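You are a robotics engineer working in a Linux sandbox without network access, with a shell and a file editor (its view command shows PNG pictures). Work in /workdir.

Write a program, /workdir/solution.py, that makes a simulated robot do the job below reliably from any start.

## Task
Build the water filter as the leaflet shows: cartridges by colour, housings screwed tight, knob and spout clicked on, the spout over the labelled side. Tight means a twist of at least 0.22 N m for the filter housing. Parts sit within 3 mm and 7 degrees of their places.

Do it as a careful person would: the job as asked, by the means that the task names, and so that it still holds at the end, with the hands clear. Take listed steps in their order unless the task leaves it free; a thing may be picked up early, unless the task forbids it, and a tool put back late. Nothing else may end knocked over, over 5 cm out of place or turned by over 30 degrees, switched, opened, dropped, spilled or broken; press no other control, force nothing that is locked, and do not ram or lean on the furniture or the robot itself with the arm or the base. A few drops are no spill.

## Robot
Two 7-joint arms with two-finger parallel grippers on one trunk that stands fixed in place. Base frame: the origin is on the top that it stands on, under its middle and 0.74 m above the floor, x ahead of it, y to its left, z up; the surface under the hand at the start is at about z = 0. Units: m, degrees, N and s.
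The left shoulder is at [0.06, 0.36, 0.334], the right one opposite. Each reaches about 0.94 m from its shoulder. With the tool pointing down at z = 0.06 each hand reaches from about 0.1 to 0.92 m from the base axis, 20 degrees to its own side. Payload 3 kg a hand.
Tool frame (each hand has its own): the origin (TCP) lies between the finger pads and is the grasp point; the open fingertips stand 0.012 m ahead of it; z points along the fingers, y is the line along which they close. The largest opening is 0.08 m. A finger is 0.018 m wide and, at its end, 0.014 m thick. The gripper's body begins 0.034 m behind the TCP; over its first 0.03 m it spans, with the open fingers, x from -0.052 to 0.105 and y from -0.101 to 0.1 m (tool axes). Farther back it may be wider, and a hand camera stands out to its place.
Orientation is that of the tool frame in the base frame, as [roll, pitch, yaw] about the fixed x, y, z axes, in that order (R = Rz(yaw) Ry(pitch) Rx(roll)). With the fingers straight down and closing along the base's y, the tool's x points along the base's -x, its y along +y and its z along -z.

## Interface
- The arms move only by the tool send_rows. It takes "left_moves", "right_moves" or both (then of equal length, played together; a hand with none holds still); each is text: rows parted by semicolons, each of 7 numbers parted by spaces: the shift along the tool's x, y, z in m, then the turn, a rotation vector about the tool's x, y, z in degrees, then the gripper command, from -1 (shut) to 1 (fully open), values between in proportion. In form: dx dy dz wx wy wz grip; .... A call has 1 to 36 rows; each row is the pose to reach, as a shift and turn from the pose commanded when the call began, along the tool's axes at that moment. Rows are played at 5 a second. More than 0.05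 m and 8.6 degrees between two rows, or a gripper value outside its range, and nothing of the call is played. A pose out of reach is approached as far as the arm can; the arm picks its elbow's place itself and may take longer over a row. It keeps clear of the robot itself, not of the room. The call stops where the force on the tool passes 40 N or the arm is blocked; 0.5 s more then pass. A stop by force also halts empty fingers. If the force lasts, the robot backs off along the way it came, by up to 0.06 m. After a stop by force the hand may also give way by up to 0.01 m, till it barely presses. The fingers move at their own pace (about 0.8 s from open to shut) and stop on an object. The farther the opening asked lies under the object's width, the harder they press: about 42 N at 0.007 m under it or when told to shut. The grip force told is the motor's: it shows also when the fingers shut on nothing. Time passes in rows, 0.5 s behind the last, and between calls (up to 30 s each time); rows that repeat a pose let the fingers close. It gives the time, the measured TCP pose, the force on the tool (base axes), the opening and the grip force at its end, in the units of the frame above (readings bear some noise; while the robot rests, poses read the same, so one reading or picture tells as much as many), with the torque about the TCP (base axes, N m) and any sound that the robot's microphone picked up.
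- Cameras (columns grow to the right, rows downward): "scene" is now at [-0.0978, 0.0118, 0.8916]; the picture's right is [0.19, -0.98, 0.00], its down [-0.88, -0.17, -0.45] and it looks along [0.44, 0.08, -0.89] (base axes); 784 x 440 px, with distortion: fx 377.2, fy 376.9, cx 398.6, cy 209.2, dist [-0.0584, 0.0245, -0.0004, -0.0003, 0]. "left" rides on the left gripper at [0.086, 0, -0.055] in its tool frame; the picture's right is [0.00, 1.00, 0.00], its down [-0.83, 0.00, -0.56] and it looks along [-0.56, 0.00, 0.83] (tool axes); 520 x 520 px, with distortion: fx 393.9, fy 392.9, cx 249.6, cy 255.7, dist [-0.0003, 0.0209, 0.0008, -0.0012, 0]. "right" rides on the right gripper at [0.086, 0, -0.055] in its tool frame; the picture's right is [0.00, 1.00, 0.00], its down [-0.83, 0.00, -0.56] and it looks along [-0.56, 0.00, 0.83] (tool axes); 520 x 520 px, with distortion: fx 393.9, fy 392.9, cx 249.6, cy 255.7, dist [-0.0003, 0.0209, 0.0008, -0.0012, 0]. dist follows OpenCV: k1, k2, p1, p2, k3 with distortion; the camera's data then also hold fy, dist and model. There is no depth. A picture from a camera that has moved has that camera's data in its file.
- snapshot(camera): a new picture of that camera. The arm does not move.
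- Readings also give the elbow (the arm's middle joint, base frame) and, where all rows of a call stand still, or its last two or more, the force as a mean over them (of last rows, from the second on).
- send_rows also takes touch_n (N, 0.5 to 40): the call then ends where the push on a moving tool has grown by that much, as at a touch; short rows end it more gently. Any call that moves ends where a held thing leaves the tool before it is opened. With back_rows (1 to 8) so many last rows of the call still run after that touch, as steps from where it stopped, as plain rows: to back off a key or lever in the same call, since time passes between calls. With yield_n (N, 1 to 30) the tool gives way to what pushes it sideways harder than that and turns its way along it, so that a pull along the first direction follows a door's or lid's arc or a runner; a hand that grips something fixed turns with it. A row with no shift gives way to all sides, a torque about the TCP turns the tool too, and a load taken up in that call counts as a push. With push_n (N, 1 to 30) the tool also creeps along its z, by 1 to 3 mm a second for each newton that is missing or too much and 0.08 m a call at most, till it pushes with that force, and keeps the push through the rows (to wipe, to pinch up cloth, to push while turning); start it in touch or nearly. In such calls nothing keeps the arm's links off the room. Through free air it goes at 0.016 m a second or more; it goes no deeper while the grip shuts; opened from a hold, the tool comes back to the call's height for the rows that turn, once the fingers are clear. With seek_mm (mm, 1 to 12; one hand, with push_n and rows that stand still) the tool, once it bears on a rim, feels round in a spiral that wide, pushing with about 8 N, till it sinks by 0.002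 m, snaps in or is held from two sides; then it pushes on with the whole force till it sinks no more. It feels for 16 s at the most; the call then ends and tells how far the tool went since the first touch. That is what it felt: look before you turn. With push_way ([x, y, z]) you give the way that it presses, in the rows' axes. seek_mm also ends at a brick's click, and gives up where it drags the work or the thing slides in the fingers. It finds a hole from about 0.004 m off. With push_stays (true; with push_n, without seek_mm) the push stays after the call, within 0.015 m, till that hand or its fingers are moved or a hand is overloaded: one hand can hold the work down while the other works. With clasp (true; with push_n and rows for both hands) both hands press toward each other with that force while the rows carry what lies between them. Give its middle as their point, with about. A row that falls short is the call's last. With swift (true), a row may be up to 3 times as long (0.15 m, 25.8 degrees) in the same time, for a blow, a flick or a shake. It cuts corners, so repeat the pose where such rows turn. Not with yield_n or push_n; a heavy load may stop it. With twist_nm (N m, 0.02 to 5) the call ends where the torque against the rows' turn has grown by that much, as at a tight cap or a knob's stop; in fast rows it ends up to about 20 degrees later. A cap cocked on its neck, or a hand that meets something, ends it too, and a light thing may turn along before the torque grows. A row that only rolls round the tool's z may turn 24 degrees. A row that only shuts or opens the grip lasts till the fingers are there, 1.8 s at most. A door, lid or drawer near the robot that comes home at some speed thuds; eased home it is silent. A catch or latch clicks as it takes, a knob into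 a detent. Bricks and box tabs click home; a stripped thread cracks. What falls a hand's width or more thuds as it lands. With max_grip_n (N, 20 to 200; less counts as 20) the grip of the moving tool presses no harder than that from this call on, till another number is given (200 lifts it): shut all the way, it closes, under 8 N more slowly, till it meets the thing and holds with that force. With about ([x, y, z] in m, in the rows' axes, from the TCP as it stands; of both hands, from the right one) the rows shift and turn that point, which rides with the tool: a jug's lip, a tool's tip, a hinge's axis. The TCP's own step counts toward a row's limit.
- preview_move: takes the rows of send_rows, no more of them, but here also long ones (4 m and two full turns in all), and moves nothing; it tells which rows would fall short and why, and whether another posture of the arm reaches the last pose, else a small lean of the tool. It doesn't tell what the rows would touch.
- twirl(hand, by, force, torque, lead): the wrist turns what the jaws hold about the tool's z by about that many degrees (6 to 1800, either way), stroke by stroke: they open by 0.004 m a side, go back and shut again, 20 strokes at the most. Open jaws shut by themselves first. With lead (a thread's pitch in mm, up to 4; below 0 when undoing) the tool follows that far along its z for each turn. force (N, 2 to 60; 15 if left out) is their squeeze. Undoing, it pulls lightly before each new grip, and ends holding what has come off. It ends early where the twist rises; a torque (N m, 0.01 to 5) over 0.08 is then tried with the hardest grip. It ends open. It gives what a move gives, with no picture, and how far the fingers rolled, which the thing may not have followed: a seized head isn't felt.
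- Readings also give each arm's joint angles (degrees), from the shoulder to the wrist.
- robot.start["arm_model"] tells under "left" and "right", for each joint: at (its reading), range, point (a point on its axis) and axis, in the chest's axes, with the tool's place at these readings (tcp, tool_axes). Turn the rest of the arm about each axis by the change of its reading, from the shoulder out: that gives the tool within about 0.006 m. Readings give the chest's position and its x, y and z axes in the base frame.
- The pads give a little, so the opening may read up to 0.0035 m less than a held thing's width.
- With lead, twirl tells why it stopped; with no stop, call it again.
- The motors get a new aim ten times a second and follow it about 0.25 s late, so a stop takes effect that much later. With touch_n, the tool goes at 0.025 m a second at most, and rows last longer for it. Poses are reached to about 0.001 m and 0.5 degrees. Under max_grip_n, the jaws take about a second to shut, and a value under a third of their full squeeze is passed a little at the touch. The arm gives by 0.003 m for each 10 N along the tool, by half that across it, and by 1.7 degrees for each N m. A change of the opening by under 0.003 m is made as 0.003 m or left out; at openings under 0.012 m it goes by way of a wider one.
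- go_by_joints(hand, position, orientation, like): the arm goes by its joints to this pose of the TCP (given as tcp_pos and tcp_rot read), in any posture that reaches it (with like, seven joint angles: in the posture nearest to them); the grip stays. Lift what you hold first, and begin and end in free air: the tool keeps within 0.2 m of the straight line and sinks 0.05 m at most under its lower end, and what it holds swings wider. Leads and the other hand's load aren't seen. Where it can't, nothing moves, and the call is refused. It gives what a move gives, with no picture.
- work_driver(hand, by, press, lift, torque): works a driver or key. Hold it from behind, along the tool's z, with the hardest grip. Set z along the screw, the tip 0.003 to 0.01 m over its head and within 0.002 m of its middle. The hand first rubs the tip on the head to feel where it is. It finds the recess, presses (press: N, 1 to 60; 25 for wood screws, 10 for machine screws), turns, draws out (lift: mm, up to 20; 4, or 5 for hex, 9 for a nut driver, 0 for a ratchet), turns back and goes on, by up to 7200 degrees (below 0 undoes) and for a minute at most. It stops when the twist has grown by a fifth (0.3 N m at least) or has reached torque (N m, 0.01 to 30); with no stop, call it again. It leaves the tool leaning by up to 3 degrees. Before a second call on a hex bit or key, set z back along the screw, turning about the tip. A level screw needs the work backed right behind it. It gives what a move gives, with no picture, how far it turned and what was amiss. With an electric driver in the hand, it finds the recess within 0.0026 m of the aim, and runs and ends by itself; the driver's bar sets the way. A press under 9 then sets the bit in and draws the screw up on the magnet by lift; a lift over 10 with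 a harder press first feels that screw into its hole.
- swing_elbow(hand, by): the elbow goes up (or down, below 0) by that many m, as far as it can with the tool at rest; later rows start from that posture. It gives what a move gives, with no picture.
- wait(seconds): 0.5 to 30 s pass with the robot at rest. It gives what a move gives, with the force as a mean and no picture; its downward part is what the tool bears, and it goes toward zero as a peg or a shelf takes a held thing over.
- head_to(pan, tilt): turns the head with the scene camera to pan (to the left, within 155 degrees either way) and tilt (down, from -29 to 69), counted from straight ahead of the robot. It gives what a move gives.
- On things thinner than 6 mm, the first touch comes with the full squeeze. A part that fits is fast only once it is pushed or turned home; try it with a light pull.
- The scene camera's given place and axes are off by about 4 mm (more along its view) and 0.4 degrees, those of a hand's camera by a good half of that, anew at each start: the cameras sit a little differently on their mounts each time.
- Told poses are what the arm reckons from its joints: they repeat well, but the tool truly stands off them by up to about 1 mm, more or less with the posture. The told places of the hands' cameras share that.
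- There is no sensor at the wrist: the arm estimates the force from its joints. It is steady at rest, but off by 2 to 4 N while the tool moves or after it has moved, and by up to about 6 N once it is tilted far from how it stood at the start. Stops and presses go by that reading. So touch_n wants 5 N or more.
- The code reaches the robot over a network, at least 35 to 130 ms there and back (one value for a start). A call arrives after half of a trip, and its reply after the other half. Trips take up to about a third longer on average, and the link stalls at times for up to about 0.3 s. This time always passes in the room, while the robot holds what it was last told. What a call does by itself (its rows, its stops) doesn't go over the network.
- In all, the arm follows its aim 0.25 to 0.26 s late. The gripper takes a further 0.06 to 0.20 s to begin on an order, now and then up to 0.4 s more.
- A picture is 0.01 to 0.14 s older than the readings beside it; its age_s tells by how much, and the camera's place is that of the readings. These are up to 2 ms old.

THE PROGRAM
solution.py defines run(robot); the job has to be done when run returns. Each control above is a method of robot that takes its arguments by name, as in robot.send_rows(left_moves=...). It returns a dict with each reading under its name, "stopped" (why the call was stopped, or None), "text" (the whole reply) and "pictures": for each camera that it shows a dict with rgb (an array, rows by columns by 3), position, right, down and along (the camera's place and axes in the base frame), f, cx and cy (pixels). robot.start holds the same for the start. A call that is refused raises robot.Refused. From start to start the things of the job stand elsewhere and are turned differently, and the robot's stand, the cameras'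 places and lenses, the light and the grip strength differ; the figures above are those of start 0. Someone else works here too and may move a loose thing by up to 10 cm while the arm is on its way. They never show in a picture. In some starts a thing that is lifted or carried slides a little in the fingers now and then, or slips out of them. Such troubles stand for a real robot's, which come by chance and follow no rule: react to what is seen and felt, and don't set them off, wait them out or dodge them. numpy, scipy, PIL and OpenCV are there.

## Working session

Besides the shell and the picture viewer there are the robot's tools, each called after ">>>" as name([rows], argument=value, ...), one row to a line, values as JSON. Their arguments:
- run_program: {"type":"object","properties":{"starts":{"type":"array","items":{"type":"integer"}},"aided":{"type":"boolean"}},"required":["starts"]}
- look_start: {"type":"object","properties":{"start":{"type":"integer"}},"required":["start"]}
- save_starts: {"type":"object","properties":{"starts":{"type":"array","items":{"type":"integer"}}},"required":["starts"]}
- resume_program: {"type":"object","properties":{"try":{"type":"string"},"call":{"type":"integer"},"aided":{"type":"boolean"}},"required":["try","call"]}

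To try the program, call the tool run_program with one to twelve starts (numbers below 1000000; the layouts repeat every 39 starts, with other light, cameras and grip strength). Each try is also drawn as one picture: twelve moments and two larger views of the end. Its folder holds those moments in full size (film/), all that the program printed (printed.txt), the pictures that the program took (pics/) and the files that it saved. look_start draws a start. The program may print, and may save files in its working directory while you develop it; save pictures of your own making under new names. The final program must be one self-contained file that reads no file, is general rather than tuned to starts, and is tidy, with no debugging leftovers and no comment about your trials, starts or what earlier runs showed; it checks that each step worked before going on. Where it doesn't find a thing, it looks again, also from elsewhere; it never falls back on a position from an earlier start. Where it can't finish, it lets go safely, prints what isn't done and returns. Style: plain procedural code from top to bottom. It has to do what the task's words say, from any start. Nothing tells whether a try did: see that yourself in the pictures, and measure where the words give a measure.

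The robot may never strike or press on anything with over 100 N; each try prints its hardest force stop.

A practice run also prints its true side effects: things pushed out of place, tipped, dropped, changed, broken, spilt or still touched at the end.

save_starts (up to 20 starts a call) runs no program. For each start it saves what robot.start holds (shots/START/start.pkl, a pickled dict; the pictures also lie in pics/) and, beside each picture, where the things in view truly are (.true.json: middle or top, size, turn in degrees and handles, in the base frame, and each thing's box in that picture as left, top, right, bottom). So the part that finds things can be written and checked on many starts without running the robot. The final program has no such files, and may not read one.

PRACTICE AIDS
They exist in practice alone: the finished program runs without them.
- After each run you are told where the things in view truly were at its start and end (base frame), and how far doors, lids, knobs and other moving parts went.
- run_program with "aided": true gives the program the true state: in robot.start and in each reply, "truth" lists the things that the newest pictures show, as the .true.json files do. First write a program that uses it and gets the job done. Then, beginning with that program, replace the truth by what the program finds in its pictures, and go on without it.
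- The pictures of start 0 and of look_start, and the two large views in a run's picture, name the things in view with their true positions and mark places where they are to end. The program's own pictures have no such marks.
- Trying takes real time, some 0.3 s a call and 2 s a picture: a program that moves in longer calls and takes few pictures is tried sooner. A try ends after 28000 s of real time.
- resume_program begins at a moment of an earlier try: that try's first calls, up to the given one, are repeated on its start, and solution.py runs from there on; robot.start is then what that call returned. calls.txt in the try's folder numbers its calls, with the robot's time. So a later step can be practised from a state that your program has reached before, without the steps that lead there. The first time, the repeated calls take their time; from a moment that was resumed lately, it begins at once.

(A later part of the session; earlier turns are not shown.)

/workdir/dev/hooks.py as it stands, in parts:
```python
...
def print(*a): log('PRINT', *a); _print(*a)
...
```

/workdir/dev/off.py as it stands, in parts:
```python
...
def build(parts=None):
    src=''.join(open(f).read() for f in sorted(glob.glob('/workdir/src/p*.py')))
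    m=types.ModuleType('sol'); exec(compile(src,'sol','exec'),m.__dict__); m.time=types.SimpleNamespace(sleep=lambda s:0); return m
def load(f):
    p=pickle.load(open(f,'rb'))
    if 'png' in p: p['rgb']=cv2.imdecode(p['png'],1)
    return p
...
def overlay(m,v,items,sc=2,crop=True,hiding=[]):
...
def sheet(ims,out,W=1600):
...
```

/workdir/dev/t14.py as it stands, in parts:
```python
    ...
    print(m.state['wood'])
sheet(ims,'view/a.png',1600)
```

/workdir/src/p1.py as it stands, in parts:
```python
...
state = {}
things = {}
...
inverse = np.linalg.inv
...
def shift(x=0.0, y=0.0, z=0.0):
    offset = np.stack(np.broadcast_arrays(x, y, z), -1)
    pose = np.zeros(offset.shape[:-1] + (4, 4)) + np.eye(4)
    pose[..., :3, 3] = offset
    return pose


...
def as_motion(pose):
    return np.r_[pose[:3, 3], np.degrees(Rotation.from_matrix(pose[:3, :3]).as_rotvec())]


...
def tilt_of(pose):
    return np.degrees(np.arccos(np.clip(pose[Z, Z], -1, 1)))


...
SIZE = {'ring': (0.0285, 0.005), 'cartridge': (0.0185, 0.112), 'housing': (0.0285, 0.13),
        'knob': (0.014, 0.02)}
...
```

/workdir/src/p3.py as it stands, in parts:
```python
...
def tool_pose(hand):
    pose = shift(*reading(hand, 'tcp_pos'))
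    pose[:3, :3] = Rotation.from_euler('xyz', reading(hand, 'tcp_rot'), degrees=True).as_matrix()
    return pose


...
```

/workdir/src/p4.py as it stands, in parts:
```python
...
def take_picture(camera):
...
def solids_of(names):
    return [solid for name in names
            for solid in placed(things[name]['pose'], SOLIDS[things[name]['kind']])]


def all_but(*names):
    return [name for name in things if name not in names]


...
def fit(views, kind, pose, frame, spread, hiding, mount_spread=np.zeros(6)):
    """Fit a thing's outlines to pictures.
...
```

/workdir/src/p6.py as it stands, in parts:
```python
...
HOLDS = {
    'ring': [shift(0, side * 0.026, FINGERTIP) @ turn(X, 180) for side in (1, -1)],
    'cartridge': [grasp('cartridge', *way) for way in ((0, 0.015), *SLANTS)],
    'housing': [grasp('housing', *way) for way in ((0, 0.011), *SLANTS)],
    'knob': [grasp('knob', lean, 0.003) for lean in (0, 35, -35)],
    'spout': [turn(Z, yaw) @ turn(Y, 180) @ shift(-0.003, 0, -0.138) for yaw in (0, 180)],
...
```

```bash
cd /workdir; cut -c1-210 runs/021_start0/log.txt | sed 's/  */ /g' | head -150
```

```text
8 t8 find base 0.98
8 t8 fit base | 0.79 err[2.0 2.3 -32.0] yaw -89.5/-90.0 tilt 0.0/0
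8 t8 find leaflet 0.90
8 t8 fit leaflet | 0.73 ?
8 t8 find housing 1 0.84
8 t8 fit housing 1 | 0.81 err[2.4 1.0 0.5] yaw 40.3/41.0 tilt 90.0/90 | 0.65 err[4.5 2.8 0.5] yaw -140.0/41.0 tilt 90.0/90
8 t8 find housing 2 0.84
8 t8 fit housing 2 | 0.82 err[1.4 1.8 0.5] yaw 109.9/-161.0 tilt 90.0/90 | 0.56 err[2.3 -0.0 0.5] yaw -69.7/-161.0 tilt 90.0/90
8 t8 find housing 3 0.85
8 t8 fit housing 3 | 0.76 err[1.2 1.2 0.5] yaw -2.9/-3.0 tilt 90.0/90 | 0.51 err[0.7 1.4 0.5] yaw 176.6/-3.0 tilt 90.0/90
8 t8 find blue cartridge 0.89
8 t8 fit blue cartridge | 0.83 err[1.1 2.6 0.0] yaw 0.0/-173.0 tilt 0.0/0
8 t8 find black cartridge 0.86
8 t8 fit black cartridge | 0.78 err[0.0 1.6 0.0] yaw 0.0/-62.0 tilt 0.0/0
8 t8 find beige cartridge 0.88
8 t8 fit beige cartridge | 0.68 err[1.4 2.5 0.0] yaw 0.0/25.0 tilt 0.0/0
8 t8 find knob 0.94
8 t8 fit knob | 0.84 err[1.7 2.6 0.0] yaw 0.0/173.0 tilt 0.0/0
8 t8 find board 0.73
8 t8 fit board | 0.59 ?
8 t8 find ring 1 1.00
8 t8 fit ring 1 | 0.91 err[0.8 3.0 -0.5] yaw 0.0/-92.0 tilt 0.0/0
8 t8 find ring 2 1.00
8 t8 fit ring 2 | 0.88 err[0.9 3.7 -0.5] yaw 0.0/-92.0 tilt 0.0/0
8 t8 find ring 3 0.95
8 t8 fit ring 3 | 0.74 err[2.9 2.1 -0.5] yaw 0.0/-92.0 tilt 0.0/0
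8 t8 survey []
17 t51 mount left 4 0.7422712587619833 [-0.0012 0. -0.0022 0.1074 0.1044 0.0858]
27 t72 mount right 4 0.7933810588235206 [ 0. 0.0005 0.005 0.2781 -0.0248 0.1402]
32 t78 fit base | 0.76 err[0.3 1.7 -32.0] yaw -89.3/-90.0 tilt 0.0/0
32 t78 find leaflet 0.91
32 t78 fit leaflet | 0.77 ?
32 t78 find housing 1 0.85
32 t78 fit housing 1 | 0.73 err[-0.0 -0.4 0.5] yaw 40.2/41.0 tilt 90.0/90 | 0.59 err[2.6 2.1 0.5] yaw -139.8/41.0 tilt 90.0/90
32 t78 find housing 2 0.84
32 t78 fit housing 2 | 0.79 err[0.1 0.8 0.5] yaw -3.0/-3.0 tilt 90.0/90 | 0.55 err[-1.4 0.7 0.5] yaw 177.4/-3.0 tilt 90.0/90
32 t78 find housing 3 0.85
32 t78 fit housing 3 | 0.81 err[0.9 0.5 0.5] yaw 109.8/-161.0 tilt 90.0/90 | 0.55 err[0.2 2.2 0.5] yaw -70.3/-161.0 tilt 90.0/90
32 t78 find blue cartridge 0.89
32 t78 fit blue cartridge | 0.83 err[-0.0 2.3 0.0] yaw 0.0/-173.0 tilt 0.0/0
32 t78 find black cartridge 0.86
32 t78 fit black cartridge | 0.74 err[-0.9 1.0 0.0] yaw 0.0/-62.0 tilt 0.0/0
32 t78 find beige cartridge 0.87
32 t78 fit beige cartridge | 0.65 err[-1.5 1.8 0.0] yaw 0.0/25.0 tilt 0.0/0
32 t78 find knob 0.94
32 t78 fit knob | 0.88 err[0.0 1.8 0.0] yaw 0.0/173.0 tilt 0.0/0
32 t78 find board 0.73
32 t78 fit board | 0.63 ?
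32 t78 find ring 1 1.00
32 t78 fit ring 1 | 0.93 err[-0.5 2.1 -0.5] yaw 0.0/-92.0 tilt 0.0/0
32 t78 find ring 2 1.00
32 t78 fit ring 2 | 0.92 err[-0.5 2.5 -0.5] yaw 0.0/-92.0 tilt 0.0/0
32 t78 find ring 3 1.00
32 t78 fit ring 3 | 0.67 err[1.4 -0.6 -0.5] yaw 0.0/-92.0 tilt 0.0/0
32 t78 survey []
32 t78 colours ('beige', 'black', 'blue')
33 t97 SITE right ring 1 cost 0.77 lean 0 [0.4045 0.1661 0.02 ] [ 58. 16. -1. 113. 0. 51. 102.] 0.0 0.0
36 t102 fit ring 1 | 0.89 err[0.7 0.3 -0.5] yaw 0.0/-92.0 tilt 0.0/0
39 t106 fit ring 1 | 0.66 err[-0.1 -0.1 -0.5] yaw 0.0/-92.0 tilt 0.0/0
41 t110 down [0.2 -0.3 3.0] z 0.0360 F [0.3, -0.7, 1.7] M [0.02, 0.07, 0.17] gap 0.0138 0.1
43 t112 grip right ring 1 z 0.0334 F [1.1, 0.0, 1.4] M [-0.13, 0.16, 0.08] gap 0.005 22.0
44 t115 SITE right ring 1 cost 0.38 lean 0 [0.2338 0.2257 0.036 ] [ 72. 16. -1. 113. 0. 51. 10.] 0.0 0.0
47 t119 hold ring 1 0.88 err[0.4 1.1 -0.6] yaw -119.6/15.0 tilt 3.4/3 change [-0.0003 -0.0011 0.0014 -2.1482 -2.8047 -0.0611]
47 t119 fit base | 0.85 err[-1.1 0.8 -32.0] yaw -90.0/-90.0 tilt 0.0/0
50 t123 hold ring 1 0.93 err[-0.2 0.9 -1.4] yaw -120.2/14.0 tilt 0.6/0 change [ 0. -0.0001 0.0006 -0.3979 0.0234 -0.037 ]
50 t123 fit base | 0.56 err[-0.9 0.4 -32.0] yaw -90.1/-90.0 tilt 0.0/0
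52 t125 over ring 1 true offset [-1.3 0.0 32.5] tilt 1 yaw 14.0
57 t130 fitted ring 1 true offset [-1.3 -1.0 1.5] tilt 0 yaw 16.0
58 t132 SITE right ring 2 cost 0.56 lean 0 [0.4015 0.0795 0.02 ] [ 52. 7. -3. 126. 1. 47. 19.] 0.0 0.0
61 t135 fit ring 2 | 0.91 err[-0.0 0.6 -0.5] yaw 0.0/-92.0 tilt 0.0/0
64 t140 fit ring 2 | 0.75 err[-0.1 -0.1 -0.5] yaw 0.0/-92.0 tilt 0.0/0
66 t143 down [-0.7 1.1 2.7] z 0.0357 F [0.6, -0.4, 1.0] M [0.13, 0.05, 0.07] gap 0.015 0.2
68 t146 grip right ring 2 z 0.0332 F [-0.4, -0.9, 0.1] M [0.06, -0.05, 0.02] gap 0.005 22.0
69 t149 SITE right ring 2 cost 0.24 lean 0 [0.2342 0.1394 0.036 ] [ 70. 2. -1. 133. 0. 45. 39.] 0.0 0.0
72 t152 hold ring 2 0.90 err[0.1 1.2 -0.8] yaw -150.1/-93.0 tilt 2.6/3 change [-0.0013 -0.0009 0.0013 -1.4737 2.0426 0.0341]
72 t152 fit base | 0.75 err[-0.2 1.0 -32.0] yaw -90.0/-90.0 tilt 0.0/0
75 t157 hold ring 2 0.93 err[0.3 0.8 -0.9] yaw -150.2/-93.0 tilt 0.4/0 change [ 0.0001 -0. 0.0004 -0.4049 0.1266 0.0184]
75 t157 fit base | 0.74 err[-0.4 0.8 -32.0] yaw -90.0/-90.0 tilt 0.0/0
77 t159 over ring 2 true offset [-1.0 0.0 32.5] tilt 1 yaw -93.0
82 t164 fitted ring 2 true offset [0.0 0.0 1.5] tilt 0 yaw -93.0
83 t166 SITE left ring 3 cost 0.58 lean 0 [ 0.4004 -0.0106 0.02 ] [ 53. -3. -4. 139. -0. 44. -56.] 0.0 0.0
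87 t173 fit ring 3 | 0.86 err[-0.2 1.1 -0.5] yaw 0.0/-92.0 tilt 0.0/0
90 t177 fit ring 3 | 0.67 err[-0.7 1.5 -0.5] yaw 0.0/-92.0 tilt 0.0/0
92 t180 down [-0.2 -0.1 2.4] z 0.0354 F [0.6, 0.6, 1.0] M [0.02, 0.13, 0.1] gap 0.0139 0.0
94 t183 grip left ring 3 z 0.0338 F [0.1, -0.2, 1.0] M [0.11, 0.04, 0.08] gap 0.0051 22.0
95 t186 SITE left ring 3 cost 0.24 lean 0 [0.2346 0.0548 0.036 ] [ 64. -28. -0. 164. -0. 44. -26.] 0.0 0.0
97 t187 hold ring 3 0.52 err[-0.0 0.3 0.3] yaw 89.8/-74.0 tilt 4.4/5 change [-0.0009 -0.0007 -0.0005 -0.4587 4.194 0.0435]
97 t187 fit base | 0.80 err[-0.2 1.0 -32.0] yaw -89.5/-90.0 tilt 0.0/0
100 t191 hold ring 3 0.55 err[-0.2 -0.2 -0.0] yaw 90.6/-73.0 tilt 0.2/5 change [-0.0002 0.0001 0.0002 -0.2725 0.5703 0.0469]
100 t191 fit base | 0.65 err[-0.1 0.6 -32.0] yaw -89.4/-90.0 tilt 0.0/0
102 t192 over ring 3 true offset [-1.4 -0.0 31.5] tilt 5 yaw -73.0
107 t198 fitted ring 3 true offset [-0.4 -0.0 1.5] tilt 0 yaw -72.0
108 t200 SITE right beige cartridge cost 1.56 lean 25 [0.2275 0.3298 0. ] [ 41. 28. 37. 94. 7. 51. 114.] 0.0 0.0
113 t210 fit beige cartridge | 0.77 err[-0.3 1.5 0.0] yaw 0.0/25.0 tilt 0.0/0
116 t214 fit beige cartridge | 0.51 err[-0.6 1.0 0.0] yaw 0.0/25.0 tilt 0.0/0
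118 t219 down [-0.4 -0.1 2.5] z 0.1025 F [1.4, -1.2, -1.2] M [0.15, 0.25, 0.03] gap 0.0526 0.0
120 t221 grip right beige cartridge z 0.1002 F [0.8, -1.3, -0.3] M [0.19, 0.23, -0.01] gap 0.0354 42.2
121 t224 SITE right beige cartridge cost 0.27 lean 25 [0.2334 0.2246 0.037 ] [ 76. 7. -7. 115. 31. 52. 94.] 0.0 0.0
125 t228 hold beige cartridge 0.71 err[0.9 0.1 -2.2] yaw 135.6/25.0 tilt 0.4/0 change [-0.0013 0.0005 0.0021 0.3361 -0.0919 0.1519]
125 t228 fit base | 0.89 err[-1.3 0.7 -32.0] yaw -90.0/-90.0 tilt 0.0/0
128 t232 hold beige cartridge 0.75 err[0.2 0.5 -2.5] yaw 135.0/25.0 tilt 0.2/0 change [-0.0004 -0.0005 0.0001 -0.0731 0.0453 0.0061]
128 t232 fit base | 0.94 err[-1.1 0.5 -32.0] yaw -90.0/-90.0 tilt 0.0/0
130 t233 over beige cartridge true offset [-0.9 0.0 34.0] tilt 0 yaw 25.0
131 t236 touch right -2.5 z 0.1372 F [1.4, -0.6, 1.6] M [-0.02, 0.29, 0.09] gap 0.0354 42.0
134 t239 fitted beige cartridge true offset [-0.9 0.0 0.0] tilt 0 yaw 25.0
135 t241 SITE left black cartridge cost 0.73 lean 25 [0.5031 0.511 0. ] [-14. -8. 4. 130. -25. 68. -59.] 0.0 0.0
139 t249 fit black cartridge | 0.71 err[0.3 1.3 0.0] yaw 0.0/-62.0 tilt 0.0/0
142 t253 fit black cartridge | 0.46 err[0.2 1.8 0.0] yaw 0.0/-62.0 tilt 0.0/0
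144 t257 down [-0.2 -0.1 2.9] z 0.1029 F [1.3, 0.3, 0.4] M [-0.07, 0.17, 0.06] gap 0.0531 0.0
146 t259 grip left black cartridge z 0.0994 F [1.6, 1.2, 0.2] M [-0.17, 0.14, 0.06] gap 0.0357 42.0
147 t262 SITE left black cartridge cost 0.22 lean 25 [0.2339 0.1395 0.037 ] [ 42. -31. 10. 149. 1. 87. -10.] 0.0 0.0
149 t264 hold black cartridge 0.73 err[-0.2 0.9 -2.6] yaw 120.1/-61.0 tilt 0.9/1 change [-0.0022 0.0005 0.0004 -0.3531 0.6678 -0.1153]
149 t264 fit base | 0.93 err[0.3 1.1 -32.0] yaw -89.5/-90.0 tilt 0.0/0
152 t268 hold black cartridge 0.74 err[0.2 0.8 -2.6] yaw 120.6/-61.0 tilt 0.1/0 change [ 0.0004 -0. -0. -0.0037 0.067 0.031 ]
152 t268 fit base | 0.92 err[0.1 0.9 -32.0] yaw -89.5/-90.0 tilt 0.0/0
154 t270 over black cartridge true offset [0.5 0.0 35.0] tilt 0 yaw -61.0
155 t270 >> send_rows ["stopped in row 9 (left hand): the force on the tool changed by as much as was asked; the commanded pose now lies on the row's line, as far along as the tool got"]
155 t272 touch left -2.7 z 0.1354 F [0.2, -0.7, -0.3] M [0.06, 0.1, -0.01] gap 0.0357 42.0
158 t276 fitted black cartridge true offset [-0.5 0.0 0.0] tilt 0 yaw -61.0
159 t278 SITE right blue cartridge cost 0.67 lean 0 [0.318 0.3043 0. ] [ 63. 31. 7. 77. -4. 72. -19.] 0.0 0.0
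163 t285 fit blue cartridge | 0.77 err[0.1 -0.4 0.0] yaw 0.0/-173.0 tilt 0.0/0
166 t289 fit blue cartridge | 0.42 err[-0.5 -1.2 0.0] yaw 0.0/-173.0 tilt 0.0/0
168 t293 down [0.0 -0.1 2.3] z 0.0993 F [-0.5, -0.8, -0.5] M [0.12, 0.01, 0.0] gap 0.0533 0.2
170 t295 grip right blue cartridge z 0.0974 F [0.4, -0.8, 0.2] M [-0.02, 0.18, 0.06] gap 0.0354 42.2
171 t298 SITE right blue cartridge cost 0.24 lean 0 [0.2354 0.0549 0.037 ] [ 71. -15. -4. 139. -1. 57. -52.] 0.0 0.0
174 t302 hold blue cartridge 0.67 err[-0.5 0.5 -2.8] yaw -59.5/-142.0 tilt 0.8/0 change [-0.0006 0.0006 0.0031 0.3391 -0.9371 -0.0091]
174 t302 fit base | 0.90 err[-0.1 -0.5 -32.0] yaw -89.9/-90.0 tilt 0.0/0
177 t306 hold blue cartridge 0.65 err[0.1 0.5 -2.1] yaw -59.8/-142.0 tilt 0.1/1 change [ 0. -0.0006 -0.0003 -0.2562 0.1777 0.0264]
177 t306 fit base | 0.79 err[-0.2 0.0 -32.0] yaw -90.0/-90.0 tilt 0.0/0
179 t308 over blue cartridge true offset [-0.0 -1.0 35.0] tilt 1 yaw -142.0
180 t308 >> send_rows ["stopped in row 10 (right hand): the force on the tool changed by as much as was asked; the commanded pose now lies on the row's line, as far along as the tool got"]
180 t311 touch right -2.4 z 0.1345 F [0.1, -0.2, 0.6] M [-0.04, -0.15, 0.08] gap 0.0354 42.1
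183 t315 fitted blue cartridge true offset [1.0 -1.0 0.0] tilt 0 yaw -142.0
184 t317 SITE left housing 3 cost 0.34 lean 90 [ 0.2289 -0.2236 0.0285] [ 71. 3. 3. 129. -0. 48. 4.] 0.0 0.0
189 t324 fit housing 3 | 0.58 err[-0.1 1.2 0.5] yaw 110.2/-161.0 tilt 90.0/90 | 0.32 err[1.4 -1.7 0.5] yaw -69.8/-161.0 tilt 90.0/90
192 t329 fit housing 3 | 0.42 err[-0.7 1.3 0.5] yaw 109.9/-161.0 tilt 90.0/90 | 0.34 err[0.2 0.1 0.5] yaw -70.3/-161.0 tilt 90.0/90
194 t332 down [0.3 -0.4 2.7] z 0.0312 F [0.5, 1.5, 0.6] M [-0.19, 0.04, 0.04] gap 0.0707 0.0
196 t335 grip left housing 3 z 0.0290 F [1.6, 2.2, 1.5] M [-0.14, 0.21, 0.02] gap 0.0525 41.8
197 t338 SITE left housing 3 cost 0.41 lean 90 [0.5 0.45 0. ] [-24. -4. -14. 152. 96. 85. 31.] 0.0 0.0
200 t344 hold housing 3 0.62 err[1.1 0.5 -0.5] yaw -45.0/125.0 tilt 0.2/0 change [-0.0021 -0.0008 0.0024 0.005 -0.0933 -0.2176]
203 t348 >> send_rows ["stopped in row 6 (left hand): the force on the tool changed by as much as was asked; the commanded pose now lies on the row's line, as far along as the tool got"]
206 t355 SITE left housing 3 cost 0.90 lean 25 [0.5 0.45 0. ] [-18. -15. -2. 137. 27. 64. 71.] 0.0 0.0
208 t357 fit housing 3 | 0.71 err[0.2 0.5 0.0] yaw 0.0/124.0 tilt 0.0/0 | 0.44 err[-1.2 0.8 0.0] yaw 0.0/124.0 tilt 180.0/0
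209 t359 SITE left housing 3 cost 0.87 lean 25 [0.5122 0.4615 0. ] [-16. -13. -5. 134. 27. 64. 71.] 0.0 0.0
210 t359 fit housing 3 | 0.68 err[0.2 0.6 0.0] yaw 0.0/124.0 tilt 0.0/0 | 0.50 err[0.4 -1.9 0.0] yaw 0.0/124.0 tilt 180.0/0
213 t363 fit housing 3 | 0.43 err[0.7 0.3 0.0] yaw 0.0/124.0 tilt 0.0/0 | 0.34 err[0.0 1.7 0.0] yaw 0.0/124.0 tilt 180.0/0
215 t367 down [0.8 -0.2 2.9] z 0.1209 F [0.0, -0.1, 2.3] M [-0.05, 0.04, 0.03] gap 0.0706 0.0
217 t369 grip left housing 3 z 0.1178 F [-0.4, 0.2, 1.4] M [-0.07, 0.03, 0.08] gap 0.0552 41.8
218 t372 SITE left housing 3 cost 0.40 lean 25 [0.2347 0.224 0.042 ] [ 31. -44. 4. 155. 4. 94. 3.] 0.0 0.0
220 t374 hold housing 3 0.62 err[-0.4 0.7 -0.9] yaw 150.2/-11.0 tilt 0.4/0 change [ 0.0001 0.0005 0.0015 -0.2835 -0.2723 -0.1145]
```

View /workdir/runs/021_start4/film.png

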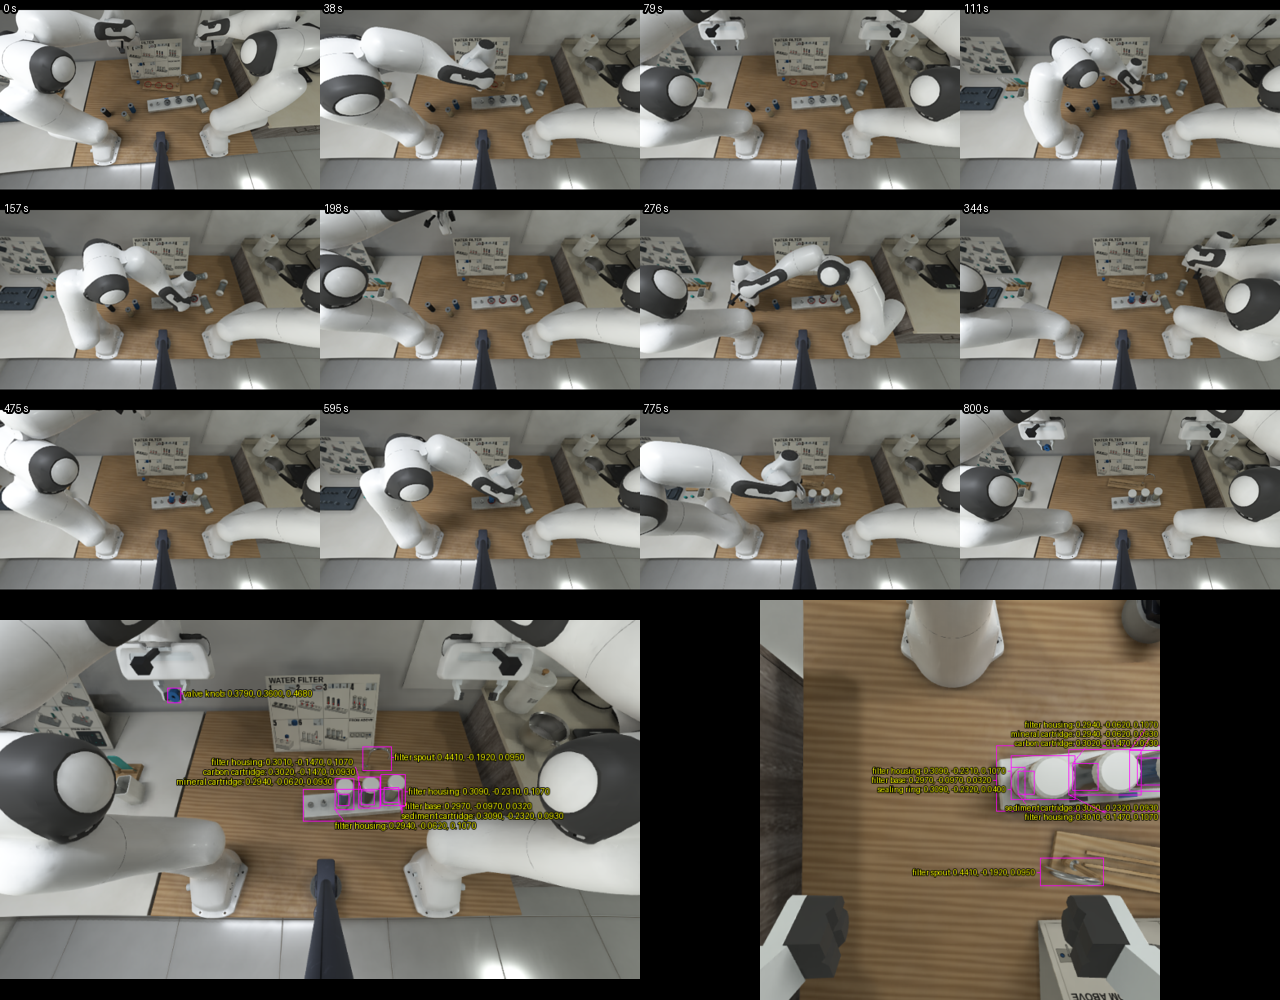

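```bash
cd /workdir; cut -c1-200 runs/021_start0/log.txt | sed 's/  */ /g' | sed -n 151,200p | grep -v "find\|8 fit"; echo; cut -c1-200 runs/021_start4/log.txt | sed 's/  */ /g' | grep -n "mount\|SITE.*hous\|over\|fitted\|PRINT\|sum 1[01]..\|push\|touch\|heard\|knob" | cut -c1-190 | head -110
```

```text
220 t374 fit base | 0.95 err[0.0 1.6 -32.0] yaw -89.5/-90.0 tilt 0.0/0
223 t378 hold housing 3 0.64 err[0.2 0.6 -1.5] yaw 150.3/-11.0 tilt 0.2/0 change [ 0.0001 0. -0.0006 -0.1435 -0.3056 0.0194]
225 t380 over housing 3 true offset [0.1 0.0 33.0] tilt 0 yaw -10.0
226 t380 >> send_rows ["stopped in row 7 (left hand): the force on the tool changed by as much as was asked; the commanded pose now lies on the row's line, as far along as the tool got"]
226 t382 touch left -0.7 z 0.1690 F [0.5, 2.2, 0.0] M [0.07, 0.27, -0.11] gap 0.0552 41.9
229 t385 fitted housing 3 true offset [-0.9 0.0 9.0] tilt 0 yaw -10.0
230 t387 SITE right housing 3 cost 0.66 lean 0 [0.2337 0.225 0.042 ] [ 73. 15. 0. 110. -0. 55. -62.] 135.0 165.0
234 t393 fit base | 0.96 err[-1.8 -0.2 -32.0] yaw -90.1/-90.0 tilt 0.0/0
241 t404 twist 300 sum 300 None z 0.1680 F [2.8, 0.8, 0.8] M [-0.04, -0.12, 0.08] gap 0.0547 24.2 [ 98. 24. -25. 114. 14. 44. 94.]
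242 t405 twist 0 sum 300 open z 0.1678 F [0.2, 0.3, 0.0] M [0.04, -0.04, 0.04] gap 0.0707 0.0 [ 98. 24. -25. 114. 14. 44. 94.]
246 t415 twist 300 sum 600 None z 0.1654 F [-1.0, -0.9, 0.0] M [0.03, -0.12, 0.1] gap 0.0554 24.4 [ 97. 25. -24. 114. 15. 45. 94.]
247 t416 twist 0 sum 600 open z 0.1655 F [-0.1, -0.6, -0.1] M [0.05, -0.11, 0.12] gap 0.0714 0.1 [ 97. 25. -24. 114. 15. 45. 94.]
251 t424 twist 300 sum 900 None z 0.1624 F [-0.1, 0.8, -0.5] M [-0.29, 0.15, 0.09] gap 0.0557 24.8 [ 99. 25. -26. 114. 16. 44. 94.]
252 t425 twist 0 sum 900 open z 0.1624 F [0.6, 0.7, -0.5] M [-0.14, 0.07, 0.12] gap 0.0706 0.0 [ 99. 25. -26. 114. 15. 44. 94.]
256 t432 twist 120 sum 1021 None z 0.1614 F [0.6, 4.6, 0.2] M [0.04, 0.3, 0.13] gap 0.0547 25.1 [ 70. 23. 4. 114. -2. 42. -74.]
257 t432 >> send_rows ['stopped in row 36 (right hand): the torque grew by the amount asked; the commanded pose is now the measured one']
257 t440 twist 68 sum 1089 stopped in row 36 (right hand): the torque grew by the amount asked; the commanded pose is now the measured one z 0.1607 F [0.2, -0.4, 0.2] M [0.18, 0.09, -0.3] gap 0.0547 2
258 t441 twist 0 sum 1089 rest z 0.1607 F [0.1, -0.9, 0.3] M [0.2, 0.09, -0.26] gap 0.0547 24.6 [ 81. 23. -8. 114. 4. 43. -10.]
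259 t442 twist 0 sum 1089 open z 0.1606 F [0.1, -1.0, -0.3] M [0.04, -0.08, 0.01] gap 0.0707 0.1 [ 81. 23. -7. 114. 4. 42. -11.]
261 t447 SITE right housing 1 cost 0.43 lean 90 [ 0.3363 -0.2783 0.0285] [ 21. -25. 1. 159. 1. 47. -199.] 0.0 0.0
264 t453 fit housing 1 | 0.76 err[0.8 0.1 0.5] yaw 40.1/41.0 tilt 90.0/90 | 0.51 err[2.5 1.8 0.5] yaw -139.9/41.0 tilt 90.0/90
267 t458 PRINT Trouble: the housing 1 is not where it was
273 t468 PRINT ^^^^^^^^^^^^^^^^^^^^^^^^^^^^^^^^^^^^^^^^^^^^^^^^
 File "solution.py", line 1405, in persist
 recover()
 ~~~~~~~^^
 File "solution.py", line 1396, in recover
 survey()
 ~~~~~~^^
 File "solution.py", line 1113, in survey
 ~~~~^^^^^^^^^^^^^
 for stance, yaws, more in STANCES[kind_of(name)]), key=lambda found: found[1])
 ~~~~~~~^^^^^^^^^^^^^^^
KeyError: 'spout'

17:8 t8 find knob 0.86
18:8 t8 fit knob | 0.72 err[-1.4 -3.0 0.0] yaw 0.0/-27.0 tilt 0.0/0
28:17 t48 mount left 4 0.7766397299853927 [ 0.0024 -0.0003 0.0011 0.0299 0.119 0.132 ]
29:27 t73 mount right 4 0.7610131353901091 [-0.0014 -0.0023 0.0062 0.1257 0.2059 -0.1105]
45:32 t79 find knob 0.86
46:32 t79 fit knob | 0.93 err[-3.1 0.6 0.0] yaw 0.0/-27.0 tilt 0.0/0
67:52 t126 over ring 1 true offset [2.2 3.6 30.5] tilt 7 yaw -93.0
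68:57 t131 fitted ring 1 true offset [1.2 1.6 10.5] tilt 21 yaw -91.0
79:75 t156 over ring 2 true offset [-0.3 -0.2 32.5] tilt 0 yaw -123.0
80:80 t161 fitted ring 2 true offset [-0.3 -0.2 1.5] tilt 0 yaw -124.0
91:98 t187 over ring 3 true offset [2.0 1.1 36.5] tilt 6 yaw -123.0
92:103 t193 fitted ring 3 true offset [1.0 0.1 10.5] tilt 19 yaw -118.0
111:144 t257 over beige cartridge true offset [-0.2 -0.5 34.0] tilt 0 yaw 179.0
112:145 t260 touch right -2.5 z 0.1369 F [-0.8, 1.8, 1.0] M [-0.17, 0.0, 0.22] gap 0.0355 33.3
113:148 t263 fitted beige cartridge true offset [-0.2 -0.5 0.0] tilt 0 yaw 179.0
124:170 t298 over black cartridge true offset [0.4 -0.2 35.0] tilt 0 yaw -138.0
126:171 t301 touch right -2.2 z 0.1370 F [-0.8, 3.2, 1.7] M [-0.09, -0.05, 0.04] gap 0.0358 31.8
127:174 t304 fitted black cartridge true offset [0.4 -0.2 0.0] tilt 0 yaw -138.0
138:194 t332 over blue cartridge true offset [0.2 0.1 34.0] tilt 1 yaw -81.0
139:195 t335 touch right -2.3 z 0.1342 F [-1.1, 1.1, 1.4] M [-0.15, 0.17, 0.24] gap 0.0357 33.0
140:198 t338 fitted blue cartridge true offset [1.2 0.1 0.0] tilt 0 yaw -82.0
141:199 t341 SITE right housing 3 cost 0.32 lean 90 [ 0.4696 -0.4984 0.0285] [-16. -27. -0. 160. -0. 47. 14.] 0.0 0.0
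146:209 t358 SITE right housing 3 cost 0.49 lean 90 [ 0.5 -0.46 0. ] [-28. -20. 9. 167. 158. 60. 15.] 0.0 0.0
149:217 t374 SITE right housing 3 cost 1.05 lean 0 [ 0.5 -0.46 0. ] [-12. -17. -1. 136. -0. 60. -58.] 0.0 0.0
151:220 t380 SITE right housing 3 cost 0.96 lean 0 [ 0.5043 -0.449 0. ] [ -8. -16. -3. 136. -1. 60. -41.] 0.0 0.0
156:230 t395 SITE right housing 3 cost 0.78 lean 0 [ 0.3092 -0.2306 0.042 ] [-30. -74. 44. 158. 42. 91. -50.] 0.0 0.0
161:237 t402 over housing 3 true offset [-0.3 0.4 33.0] tilt 0 yaw -163.0
163:238 t405 touch right -0.5 z 0.1701 F [-2.4, 1.2, 2.1] M [-0.13, -0.31, 0.17] gap 0.0554 32.8
164:241 t408 fitted housing 3 true offset [-0.3 -0.6 9.0] tilt 0 yaw -164.0
165:242 t410 SITE left housing 3 cost 0.66 lean 0 [ 0.3097 -0.2311 0.042 ] [ 73. 20. -6. 102. 2. 58. -49.] 165.0 150.0
173:269 t458 twist 74 sum 1020 None z 0.1616 F [-0.5, -1.8, -1.5] M [0.1, -0.04, -0.09] gap 0.0547 23.0 [ 83. 29. -18. 106. 12. 47. 36.]
174:270 t458 >> send_rows ['stopped in row 35 (left hand): the torque grew by the amount asked; the commanded pose is now the measured one']
175:270 t466 twist 67 sum 1088 stopped in row 35 (left hand): the torque grew by the amount asked; the commanded pose is now the measured one z 0.1607 F [0.7, -1.3, -0.9] M [0.07, -0.2, -0.3
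176:271 t467 twist 0 sum 1088 rest z 0.1607 F [0.3, -0.9, -1.0] M [0.22, -0.2, 0.0] gap 0.0547 23.4 [ 73. 28. -6. 106. 4. 46. -27.]
177:272 t468 twist 0 sum 1088 open z 0.1607 F [-0.1, -0.5, -0.9] M [0.1, 0.01, -0.01] gap 0.0707 0.0 [ 73. 28. -6. 106. 4. 46. -27.]
178:274 t472 SITE right housing 2 cost 0.46 lean 90 [ 0.5297 -0.3586 0.0285] [-16. -9. 26. 142. 5. 46. 83.] 0.0 0.0
183:286 t494 SITE right housing 2 cost 0.40 lean 90 [ 0.5 -0.31 0. ] [-24. 9. 2. 135. 72. 102. 34.] 0.0 0.0
186:294 t508 SITE right housing 2 cost 0.59 lean 0 [ 0.5 -0.31 0. ] [ 4. -18. 3. 138. 1. 60. 21.] 0.0 0.0
191:304 t525 SITE right housing 2 cost 0.35 lean 0 [ 0.3015 -0.147 0.042 ] [ 39. -42. 2. 156. 2. 66. -10.] 0.0 0.0
196:311 t532 over housing 2 true offset [0.5 0.8 32.0] tilt 0 yaw -25.0
198:312 t534 touch right -0.9 z 0.1693 F [-0.5, 2.1, 3.2] M [-0.25, 0.1, 0.0] gap 0.055 32.9
199:315 t538 fitted housing 2 true offset [-0.5 -0.2 9.0] tilt 0 yaw -25.0
200:316 t540 SITE left housing 2 cost 0.62 lean 0 [ 0.3016 -0.1461 0.042 ] [ 63. 7. 1. 121. -0. 52. -50.] 150.0 150.0
208:342 t585 twist 119 sum 1020 None z 0.1616 F [-0.8, 3.9, -1.2] M [-0.17, 0.03, -0.25] gap 0.055 22.7 [ 67. 16. -2. 125. 1. 39. -21.]
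209:343 t585 >> send_rows ['stopped in row 35 (left hand): the torque grew by the amount asked; the commanded pose is now the measured one']
210:343 t595 twist 67 sum 1087 stopped in row 35 (left hand): the torque grew by the amount asked; the commanded pose is now the measured one z 0.1610 F [0.2, -0.7, -1.0] M [0.25, 0.15, -0.0
211:344 t596 twist 0 sum 1087 rest z 0.1610 F [-0.6, -1.1, -0.9] M [0.27, -0.12, -0.15] gap 0.055 22.3 [ 56. 16. 8. 125. -4. 39. -84.]
212:345 t597 twist 0 sum 1087 open z 0.1610 F [-0.4, -1.2, -1.0] M [0.3, 0.1, -0.12] gap 0.071 0.1 [ 56. 16. 8. 125. -4. 39. -84.]
213:347 t600 SITE left housing 1 cost 0.92 lean 90 [ 0.2099 -0.3364 0.0285] [ 93. 36. -25. 83. 16. 64. -99.] 0.0 0.0
218:358 t618 SITE left housing 1 cost 0.34 lean 90 [0.435 0.41 0.0285] [ -8. -14. 1. 149. 0. 46. -187.] 0.0 0.0
221:368 t636 SITE left housing 1 cost 0.30 lean 90 [0.435 0.41 0.0285] [ -7. -8. 0. 142. 0. 46. -186.] 0.0 0.0
226:378 t651 SITE left housing 1 cost 0.44 lean 90 [0.5 0.32 0. ] [ 24. -15. 1. 164. -121. 72. -26.] 0.0 0.0
229:386 t668 SITE left housing 1 cost 0.53 lean 0 [0.5 0.32 0. ] [ 6. -18. -1. 138. -0. 60. -70.] 0.0 0.0
234:396 t685 SITE left housing 1 cost 0.25 lean 0 [ 0.2935 -0.0624 0.042 ] [ 61. -11. 0. 131. 0. 60. -54.] 0.0 0.0
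239:403 t693 over housing 1 true offset [-1.0 0.1 33.0] tilt 0 yaw 29.0
241:404 t695 touch left 1.8 z 0.1723 F [-0.3, -1.3, -0.7] M [0.11, 0.19, -0.23] gap 0.0549 32.7
242:407 t699 fitted housing 1 true offset [0.0 0.1 9.0] tilt 0 yaw 28.0
243:408 t700 SITE left housing 1 cost 0.59 lean 0 [ 0.2928 -0.0624 0.042 ] [ 62. -6. -1. 137. -0. 49. -54.] 150.0 135.0
251:432 t741 twist 164 sum 1020 None z 0.1611 F [0.2, -0.4, -0.5] M [-0.08, 0.04, -0.15] gap 0.0554 22.8 [ 47. 6. 14. 141. -2. 34. -67.]
252:433 t741 >> send_rows ['stopped in row 35 (left hand): the torque grew by the amount asked; the commanded pose is now the measured one']
253:433 t749 twist 68 sum 1088 stopped in row 35 (left hand): the torque grew by the amount asked; the commanded pose is now the measured one z 0.1606 F [1.0, 0.0, -0.1] M [0.61, -0.25, 0.13
254:434 t750 twist 0 sum 1088 rest z 0.1606 F [-1.3, -0.8, -1.4] M [-0.58, 0.31, -0.23] gap 0.0554 22.8 [ 42. 6. 19. 141. -3. 34. -134.]
255:435 t751 twist 0 sum 1088 open z 0.1606 F [-0.1, -0.5, -1.3] M [-0.09, 0.04, -0.08] gap 0.0714 0.1 [ 42. 6. 19. 141. -3. 34. -134.]
256:437 t754 SITE left knob cost 0.96 lean 0 [0.5059 0.1596 0. ] [ 26. -2. -2. 137. -0. 45. 39.] 0.0 0.0
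257:439 t759 fit knob | 0.82 err[-1.6 1.1 0.0] yaw 0.0/-27.0 tilt 0.0/0
258:442 t763 fit knob | 0.48 err[-1.6 0.9 0.0] yaw 0.0/-27.0 tilt 0.0/0
260:446 t770 grip left knob z 0.0170 F [-0.1, 0.9, -0.1] M [-0.17, 0.03, -0.09] gap 0.0269 33.1
261:447 t773 SITE left knob cost 0.23 lean 0 [0.2835 0.0545 0.045 ] [ 55. -21. -2. 157. -1. 44. -1.] 0.0 0.0
262:449 t775 hold knob 0.77 err[-2.0 2.0 0.9] yaw 125.1/-96.0 tilt 2.6/0 change [ 0.0012 0.0001 -0.0008 0.0049 2.488 0.0201]
264:452 t778 hold knob 0.79 err[-1.7 2.6 1.1] yaw 124.8/-97.0 tilt 0.8/2 change [ 0.0006 -0.0004 -0.0002 0.0196 0.828 -0.0007]
266:454 t780 over knob true offset [0.9 -2.5 30.0] tilt 3 yaw -97.0
268:455 t782 touch left 12.0 z 0.0731 F [0.1, -0.5, -2.4] M [-0.1, 0.13, -0.14] gap 0.0269 33.5
269:456 t784 push left 2.5 z 0.0636 F [3.7, -4.9, 26.8] M [-0.18, 0.03, -0.12] gap 0.0266 33.3
270:457 t784 >> send_rows ['the left tool went since the first touch: [0.007, -0.0086, -0.0083]', 'stopped in row 8 (left hand): it sank and bears again, or is held from two sides; the comma
271:457 t790 push left -5.8 z 0.0553 F [0.5, -1.3, -0.6] M [0.08, 0.03, -0.09] gap 0.0267 32.6
273:458 t792 push left -6.7 z 0.0544 F [0.2, -0.7, -0.8] M [-0.04, 0.09, 0.0] gap 0.0267 32.4
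274:458 t792 PRINT Trouble: the part does not click home
279:464 t798 PRINT ~~~~~~^^^^^^^^^^^^^^^^^^^^^^^^^^^^^^^^^^^^^^^^^^
281: recover()
283: File "solution.py", line 1396, in recover
```

```bash
cd /workdir; cut -c1-200 runs/021_start4/log.txt | sed 's/  */ /g' | grep  "SITE\|fit base\|hold\|fit ring\|fit kn" | cut -c1-130 | sed -n '8,34p;100,200p' | sed 's/tilt 0.0.0//; s/cost.*//'
```

```text
32 t79 fit ring 1 | 0.87 err[-1.5 0.1 -0.5] yaw 0.0/-99.0 
32 t79 fit ring 2 | 0.88 err[-1.8 0.0 -0.5] yaw 0.0/-99.0 
32 t79 fit ring 3 | 0.92 err[-3.1 0.8 -0.5] yaw 0.0/-99.0 
33 t99 SITE left ring 1 
36 t103 fit ring 1 | 0.86 err[-0.6 -0.2 -0.5] yaw 0.0/-99.0 
39 t107 fit ring 1 | 0.70 err[-0.9 0.2 -0.5] yaw 0.0/-99.0 
44 t116 SITE left ring 1 
47 t119 hold ring 1 0.48 err[-0.6 -1.9 0.1] yaw 64.9/-93.0 tilt 4.3/5 change [-0.0022 -0.0007 -0.0018 -0.5361 4.3429 0.1013]
47 t119 fit base | 0.72 err[-0.3 1.9 -32.0] yaw 95.0/95.0 
50 t124 hold ring 1 0.53 err[-1.8 -3.8 0.6] yaw 65.1/-93.0 tilt 2.6/5 change [-0.0023 0.0003 0.0002 0.4896 2.8015 0.0015]
50 t124 fit base | 0.47 err[0.6 -0.1 -32.0] yaw 94.6/95.0 
58 t132 SITE left ring 2 
60 t135 fit ring 2 | 0.89 err[-1.0 -0.3 -0.5] yaw 0.0/-99.0 
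63 t139 fit ring 2 | 0.63 err[-1.4 0.2 -0.5] yaw 0.0/-99.0 
68 t148 SITE left ring 2 
70 t150 hold ring 2 0.93 err[-1.3 -0.5 -0.7] yaw 49.5/-123.0 tilt 1.4/1 change [ 0.0006 -0.0018 0.0009 -1.2418 -0.277 -0.0533]
70 t150 fit base | 0.76 err[-0.4 -0.1 -32.0] yaw 95.0/95.0 
73 t154 hold ring 2 0.90 err[-0.6 -0.4 -1.8] yaw 50.1/-123.0 tilt 0.3/0 change [-0.001 -0.0001 0.0011 -0.353 0.1443 0.0162]
73 t154 fit base | 0.59 err[-0.9 -0.1 -32.0] yaw 94.9/95.0 
81 t163 SITE left ring 3 
83 t165 fit ring 3 | 0.92 err[-1.1 0.6 -0.5] yaw 0.0/-99.0 
86 t170 fit ring 3 | 0.75 err[-1.0 0.9 -0.5] yaw 0.0/-99.0 
91 t179 SITE left ring 3 
93 t181 hold ring 3 0.58 err[-3.1 -1.2 -5.5] yaw 34.8/-123.0 tilt 5.7/6 change [-0.004 -0.0017 0.0046 -0.5757 5.874 0.1605]
93 t181 fit base | 0.73 err[-0.9 -0.1 -32.0] yaw 94.9/95.0 
96 t186 hold ring 3 0.63 err[-3.1 -0.8 -5.1] yaw 34.9/-123.0 tilt 0.5/6 change [ 0.0008 -0.0001 0.0005 -0.4463 0.7059 0.047 ]
96 t186 fit base | 0.55 err[-1.1 -0.2 -32.0] yaw 94.9/95.0 
452 t778 fit base | 0.79 err[-1.3 -0.1 -32.0] yaw 94.9/95.0 
464 t798 fit base | 0.92 err[-2.2 0.6 -32.0] yaw 95.2/95.0 
```

```bash
cd /workdir; cat >> dev/off.py <<'E'
import copy,json
def replay(m,f,mount=None):
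    """restore things and state as they were at this picture"""
    p=load(f); m.state.clear(); m.state.update(copy.deepcopy(p['state'])); m.things.clear(); m.things.update(copy.deepcopy(p['things'])); m.state['reply']=p['reply']
    if mount is not None: m.state['mount']=mount
    class R:
        def snapshot(s,camera): return dict(pictures={camera:p})
    m.state['robot']=R(); v=m.take_picture(p['cam']); v['rgb']=p['rgb']; v['truth']=p.get('truth'); return v
def C(run,n): return f'/workdir/runs/{run}/c{n:04d}.pkl'
E
sed -i "s/m.time=types/m.note=lambda *a:None; m.time=types/" dev/off.py
cat > dev/u1.py <<'E'
import sys; sys.path.insert(0,'dev')
from off import *
m=build(); ims=[]
for n in (47,70,93,96,449,452):
    v=replay(m,C('021_start4',n)); L=m.state['load']; tool=m.tool_pose(L['hand']); name=L['name']; kind=m.things[name]['kind']
    hold=L['hold']
    pose,_,share=m.fit([v],kind,tool@hold,tool@m.shift(z=0.01),[0.002,0.0005,0.002,4 if kind=='ring' else .5,3,0.5],m.solids_of(m.all_but(name)))
    c=(pose@m.shift(z=m.SIZE[kind][1]/2))[:3,3]; t=min(v['truth'],key=lambda t:np.linalg.norm(c-t['centre']))
    print(n,share,(c-t['centre'])*1000,m.tilt_of(pose),t['tilt'],m.as_motion(m.inverse(tool)@pose@m.inverse(m.HOLDS[kind][0] if kind!='ring' else hold)))
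    ims.append(overlay(m,v,[(kind,pose)],sc=2))
sheet(ims,'view/a.png',1500)
E
OMP_NUM_THREADS=1 python3 dev/u1.py
```

```text
47 0.9287111884749087 [-0.421  -0.9025 -1.6541] 5.353753625600385 5 [-0.0008 -0.0017  0.0021 -5.2404  1.9047  0.0318]
70 0.9248201039949314 [-1.37   -0.8239 -1.0612] 1.9258601912800781 1 [ 0.0003 -0.0017  0.0015 -1.8164 -0.2905 -0.0123]
93 0.9295004635476442 [-0.9175 -0.3184 -0.9906] 6.299223128030373 6 [-0.0011 -0.002   0.0026 -5.9989  2.1215  0.0584]
96 0.6681487266833208 [-3.2916 -1.6833 -5.7681] 1.2775543177301836 6 [ 0.0002  0.0002  0.0016 -1.4127  0.8903 -0.0215]
449 0.7774499414001781 [-1.9372  1.9106  0.8584] 2.357730903381536 0 [ 0.0012  0.0001 -0.0007  0.0215  2.2509  0.0182]
452 0.7770465121158756 [-1.6584  2.6785  1.1552] 0.7557753628953708 2 [ 0.0019 -0.0003 -0.001  -0.024   3.2351  0.013 ]
```

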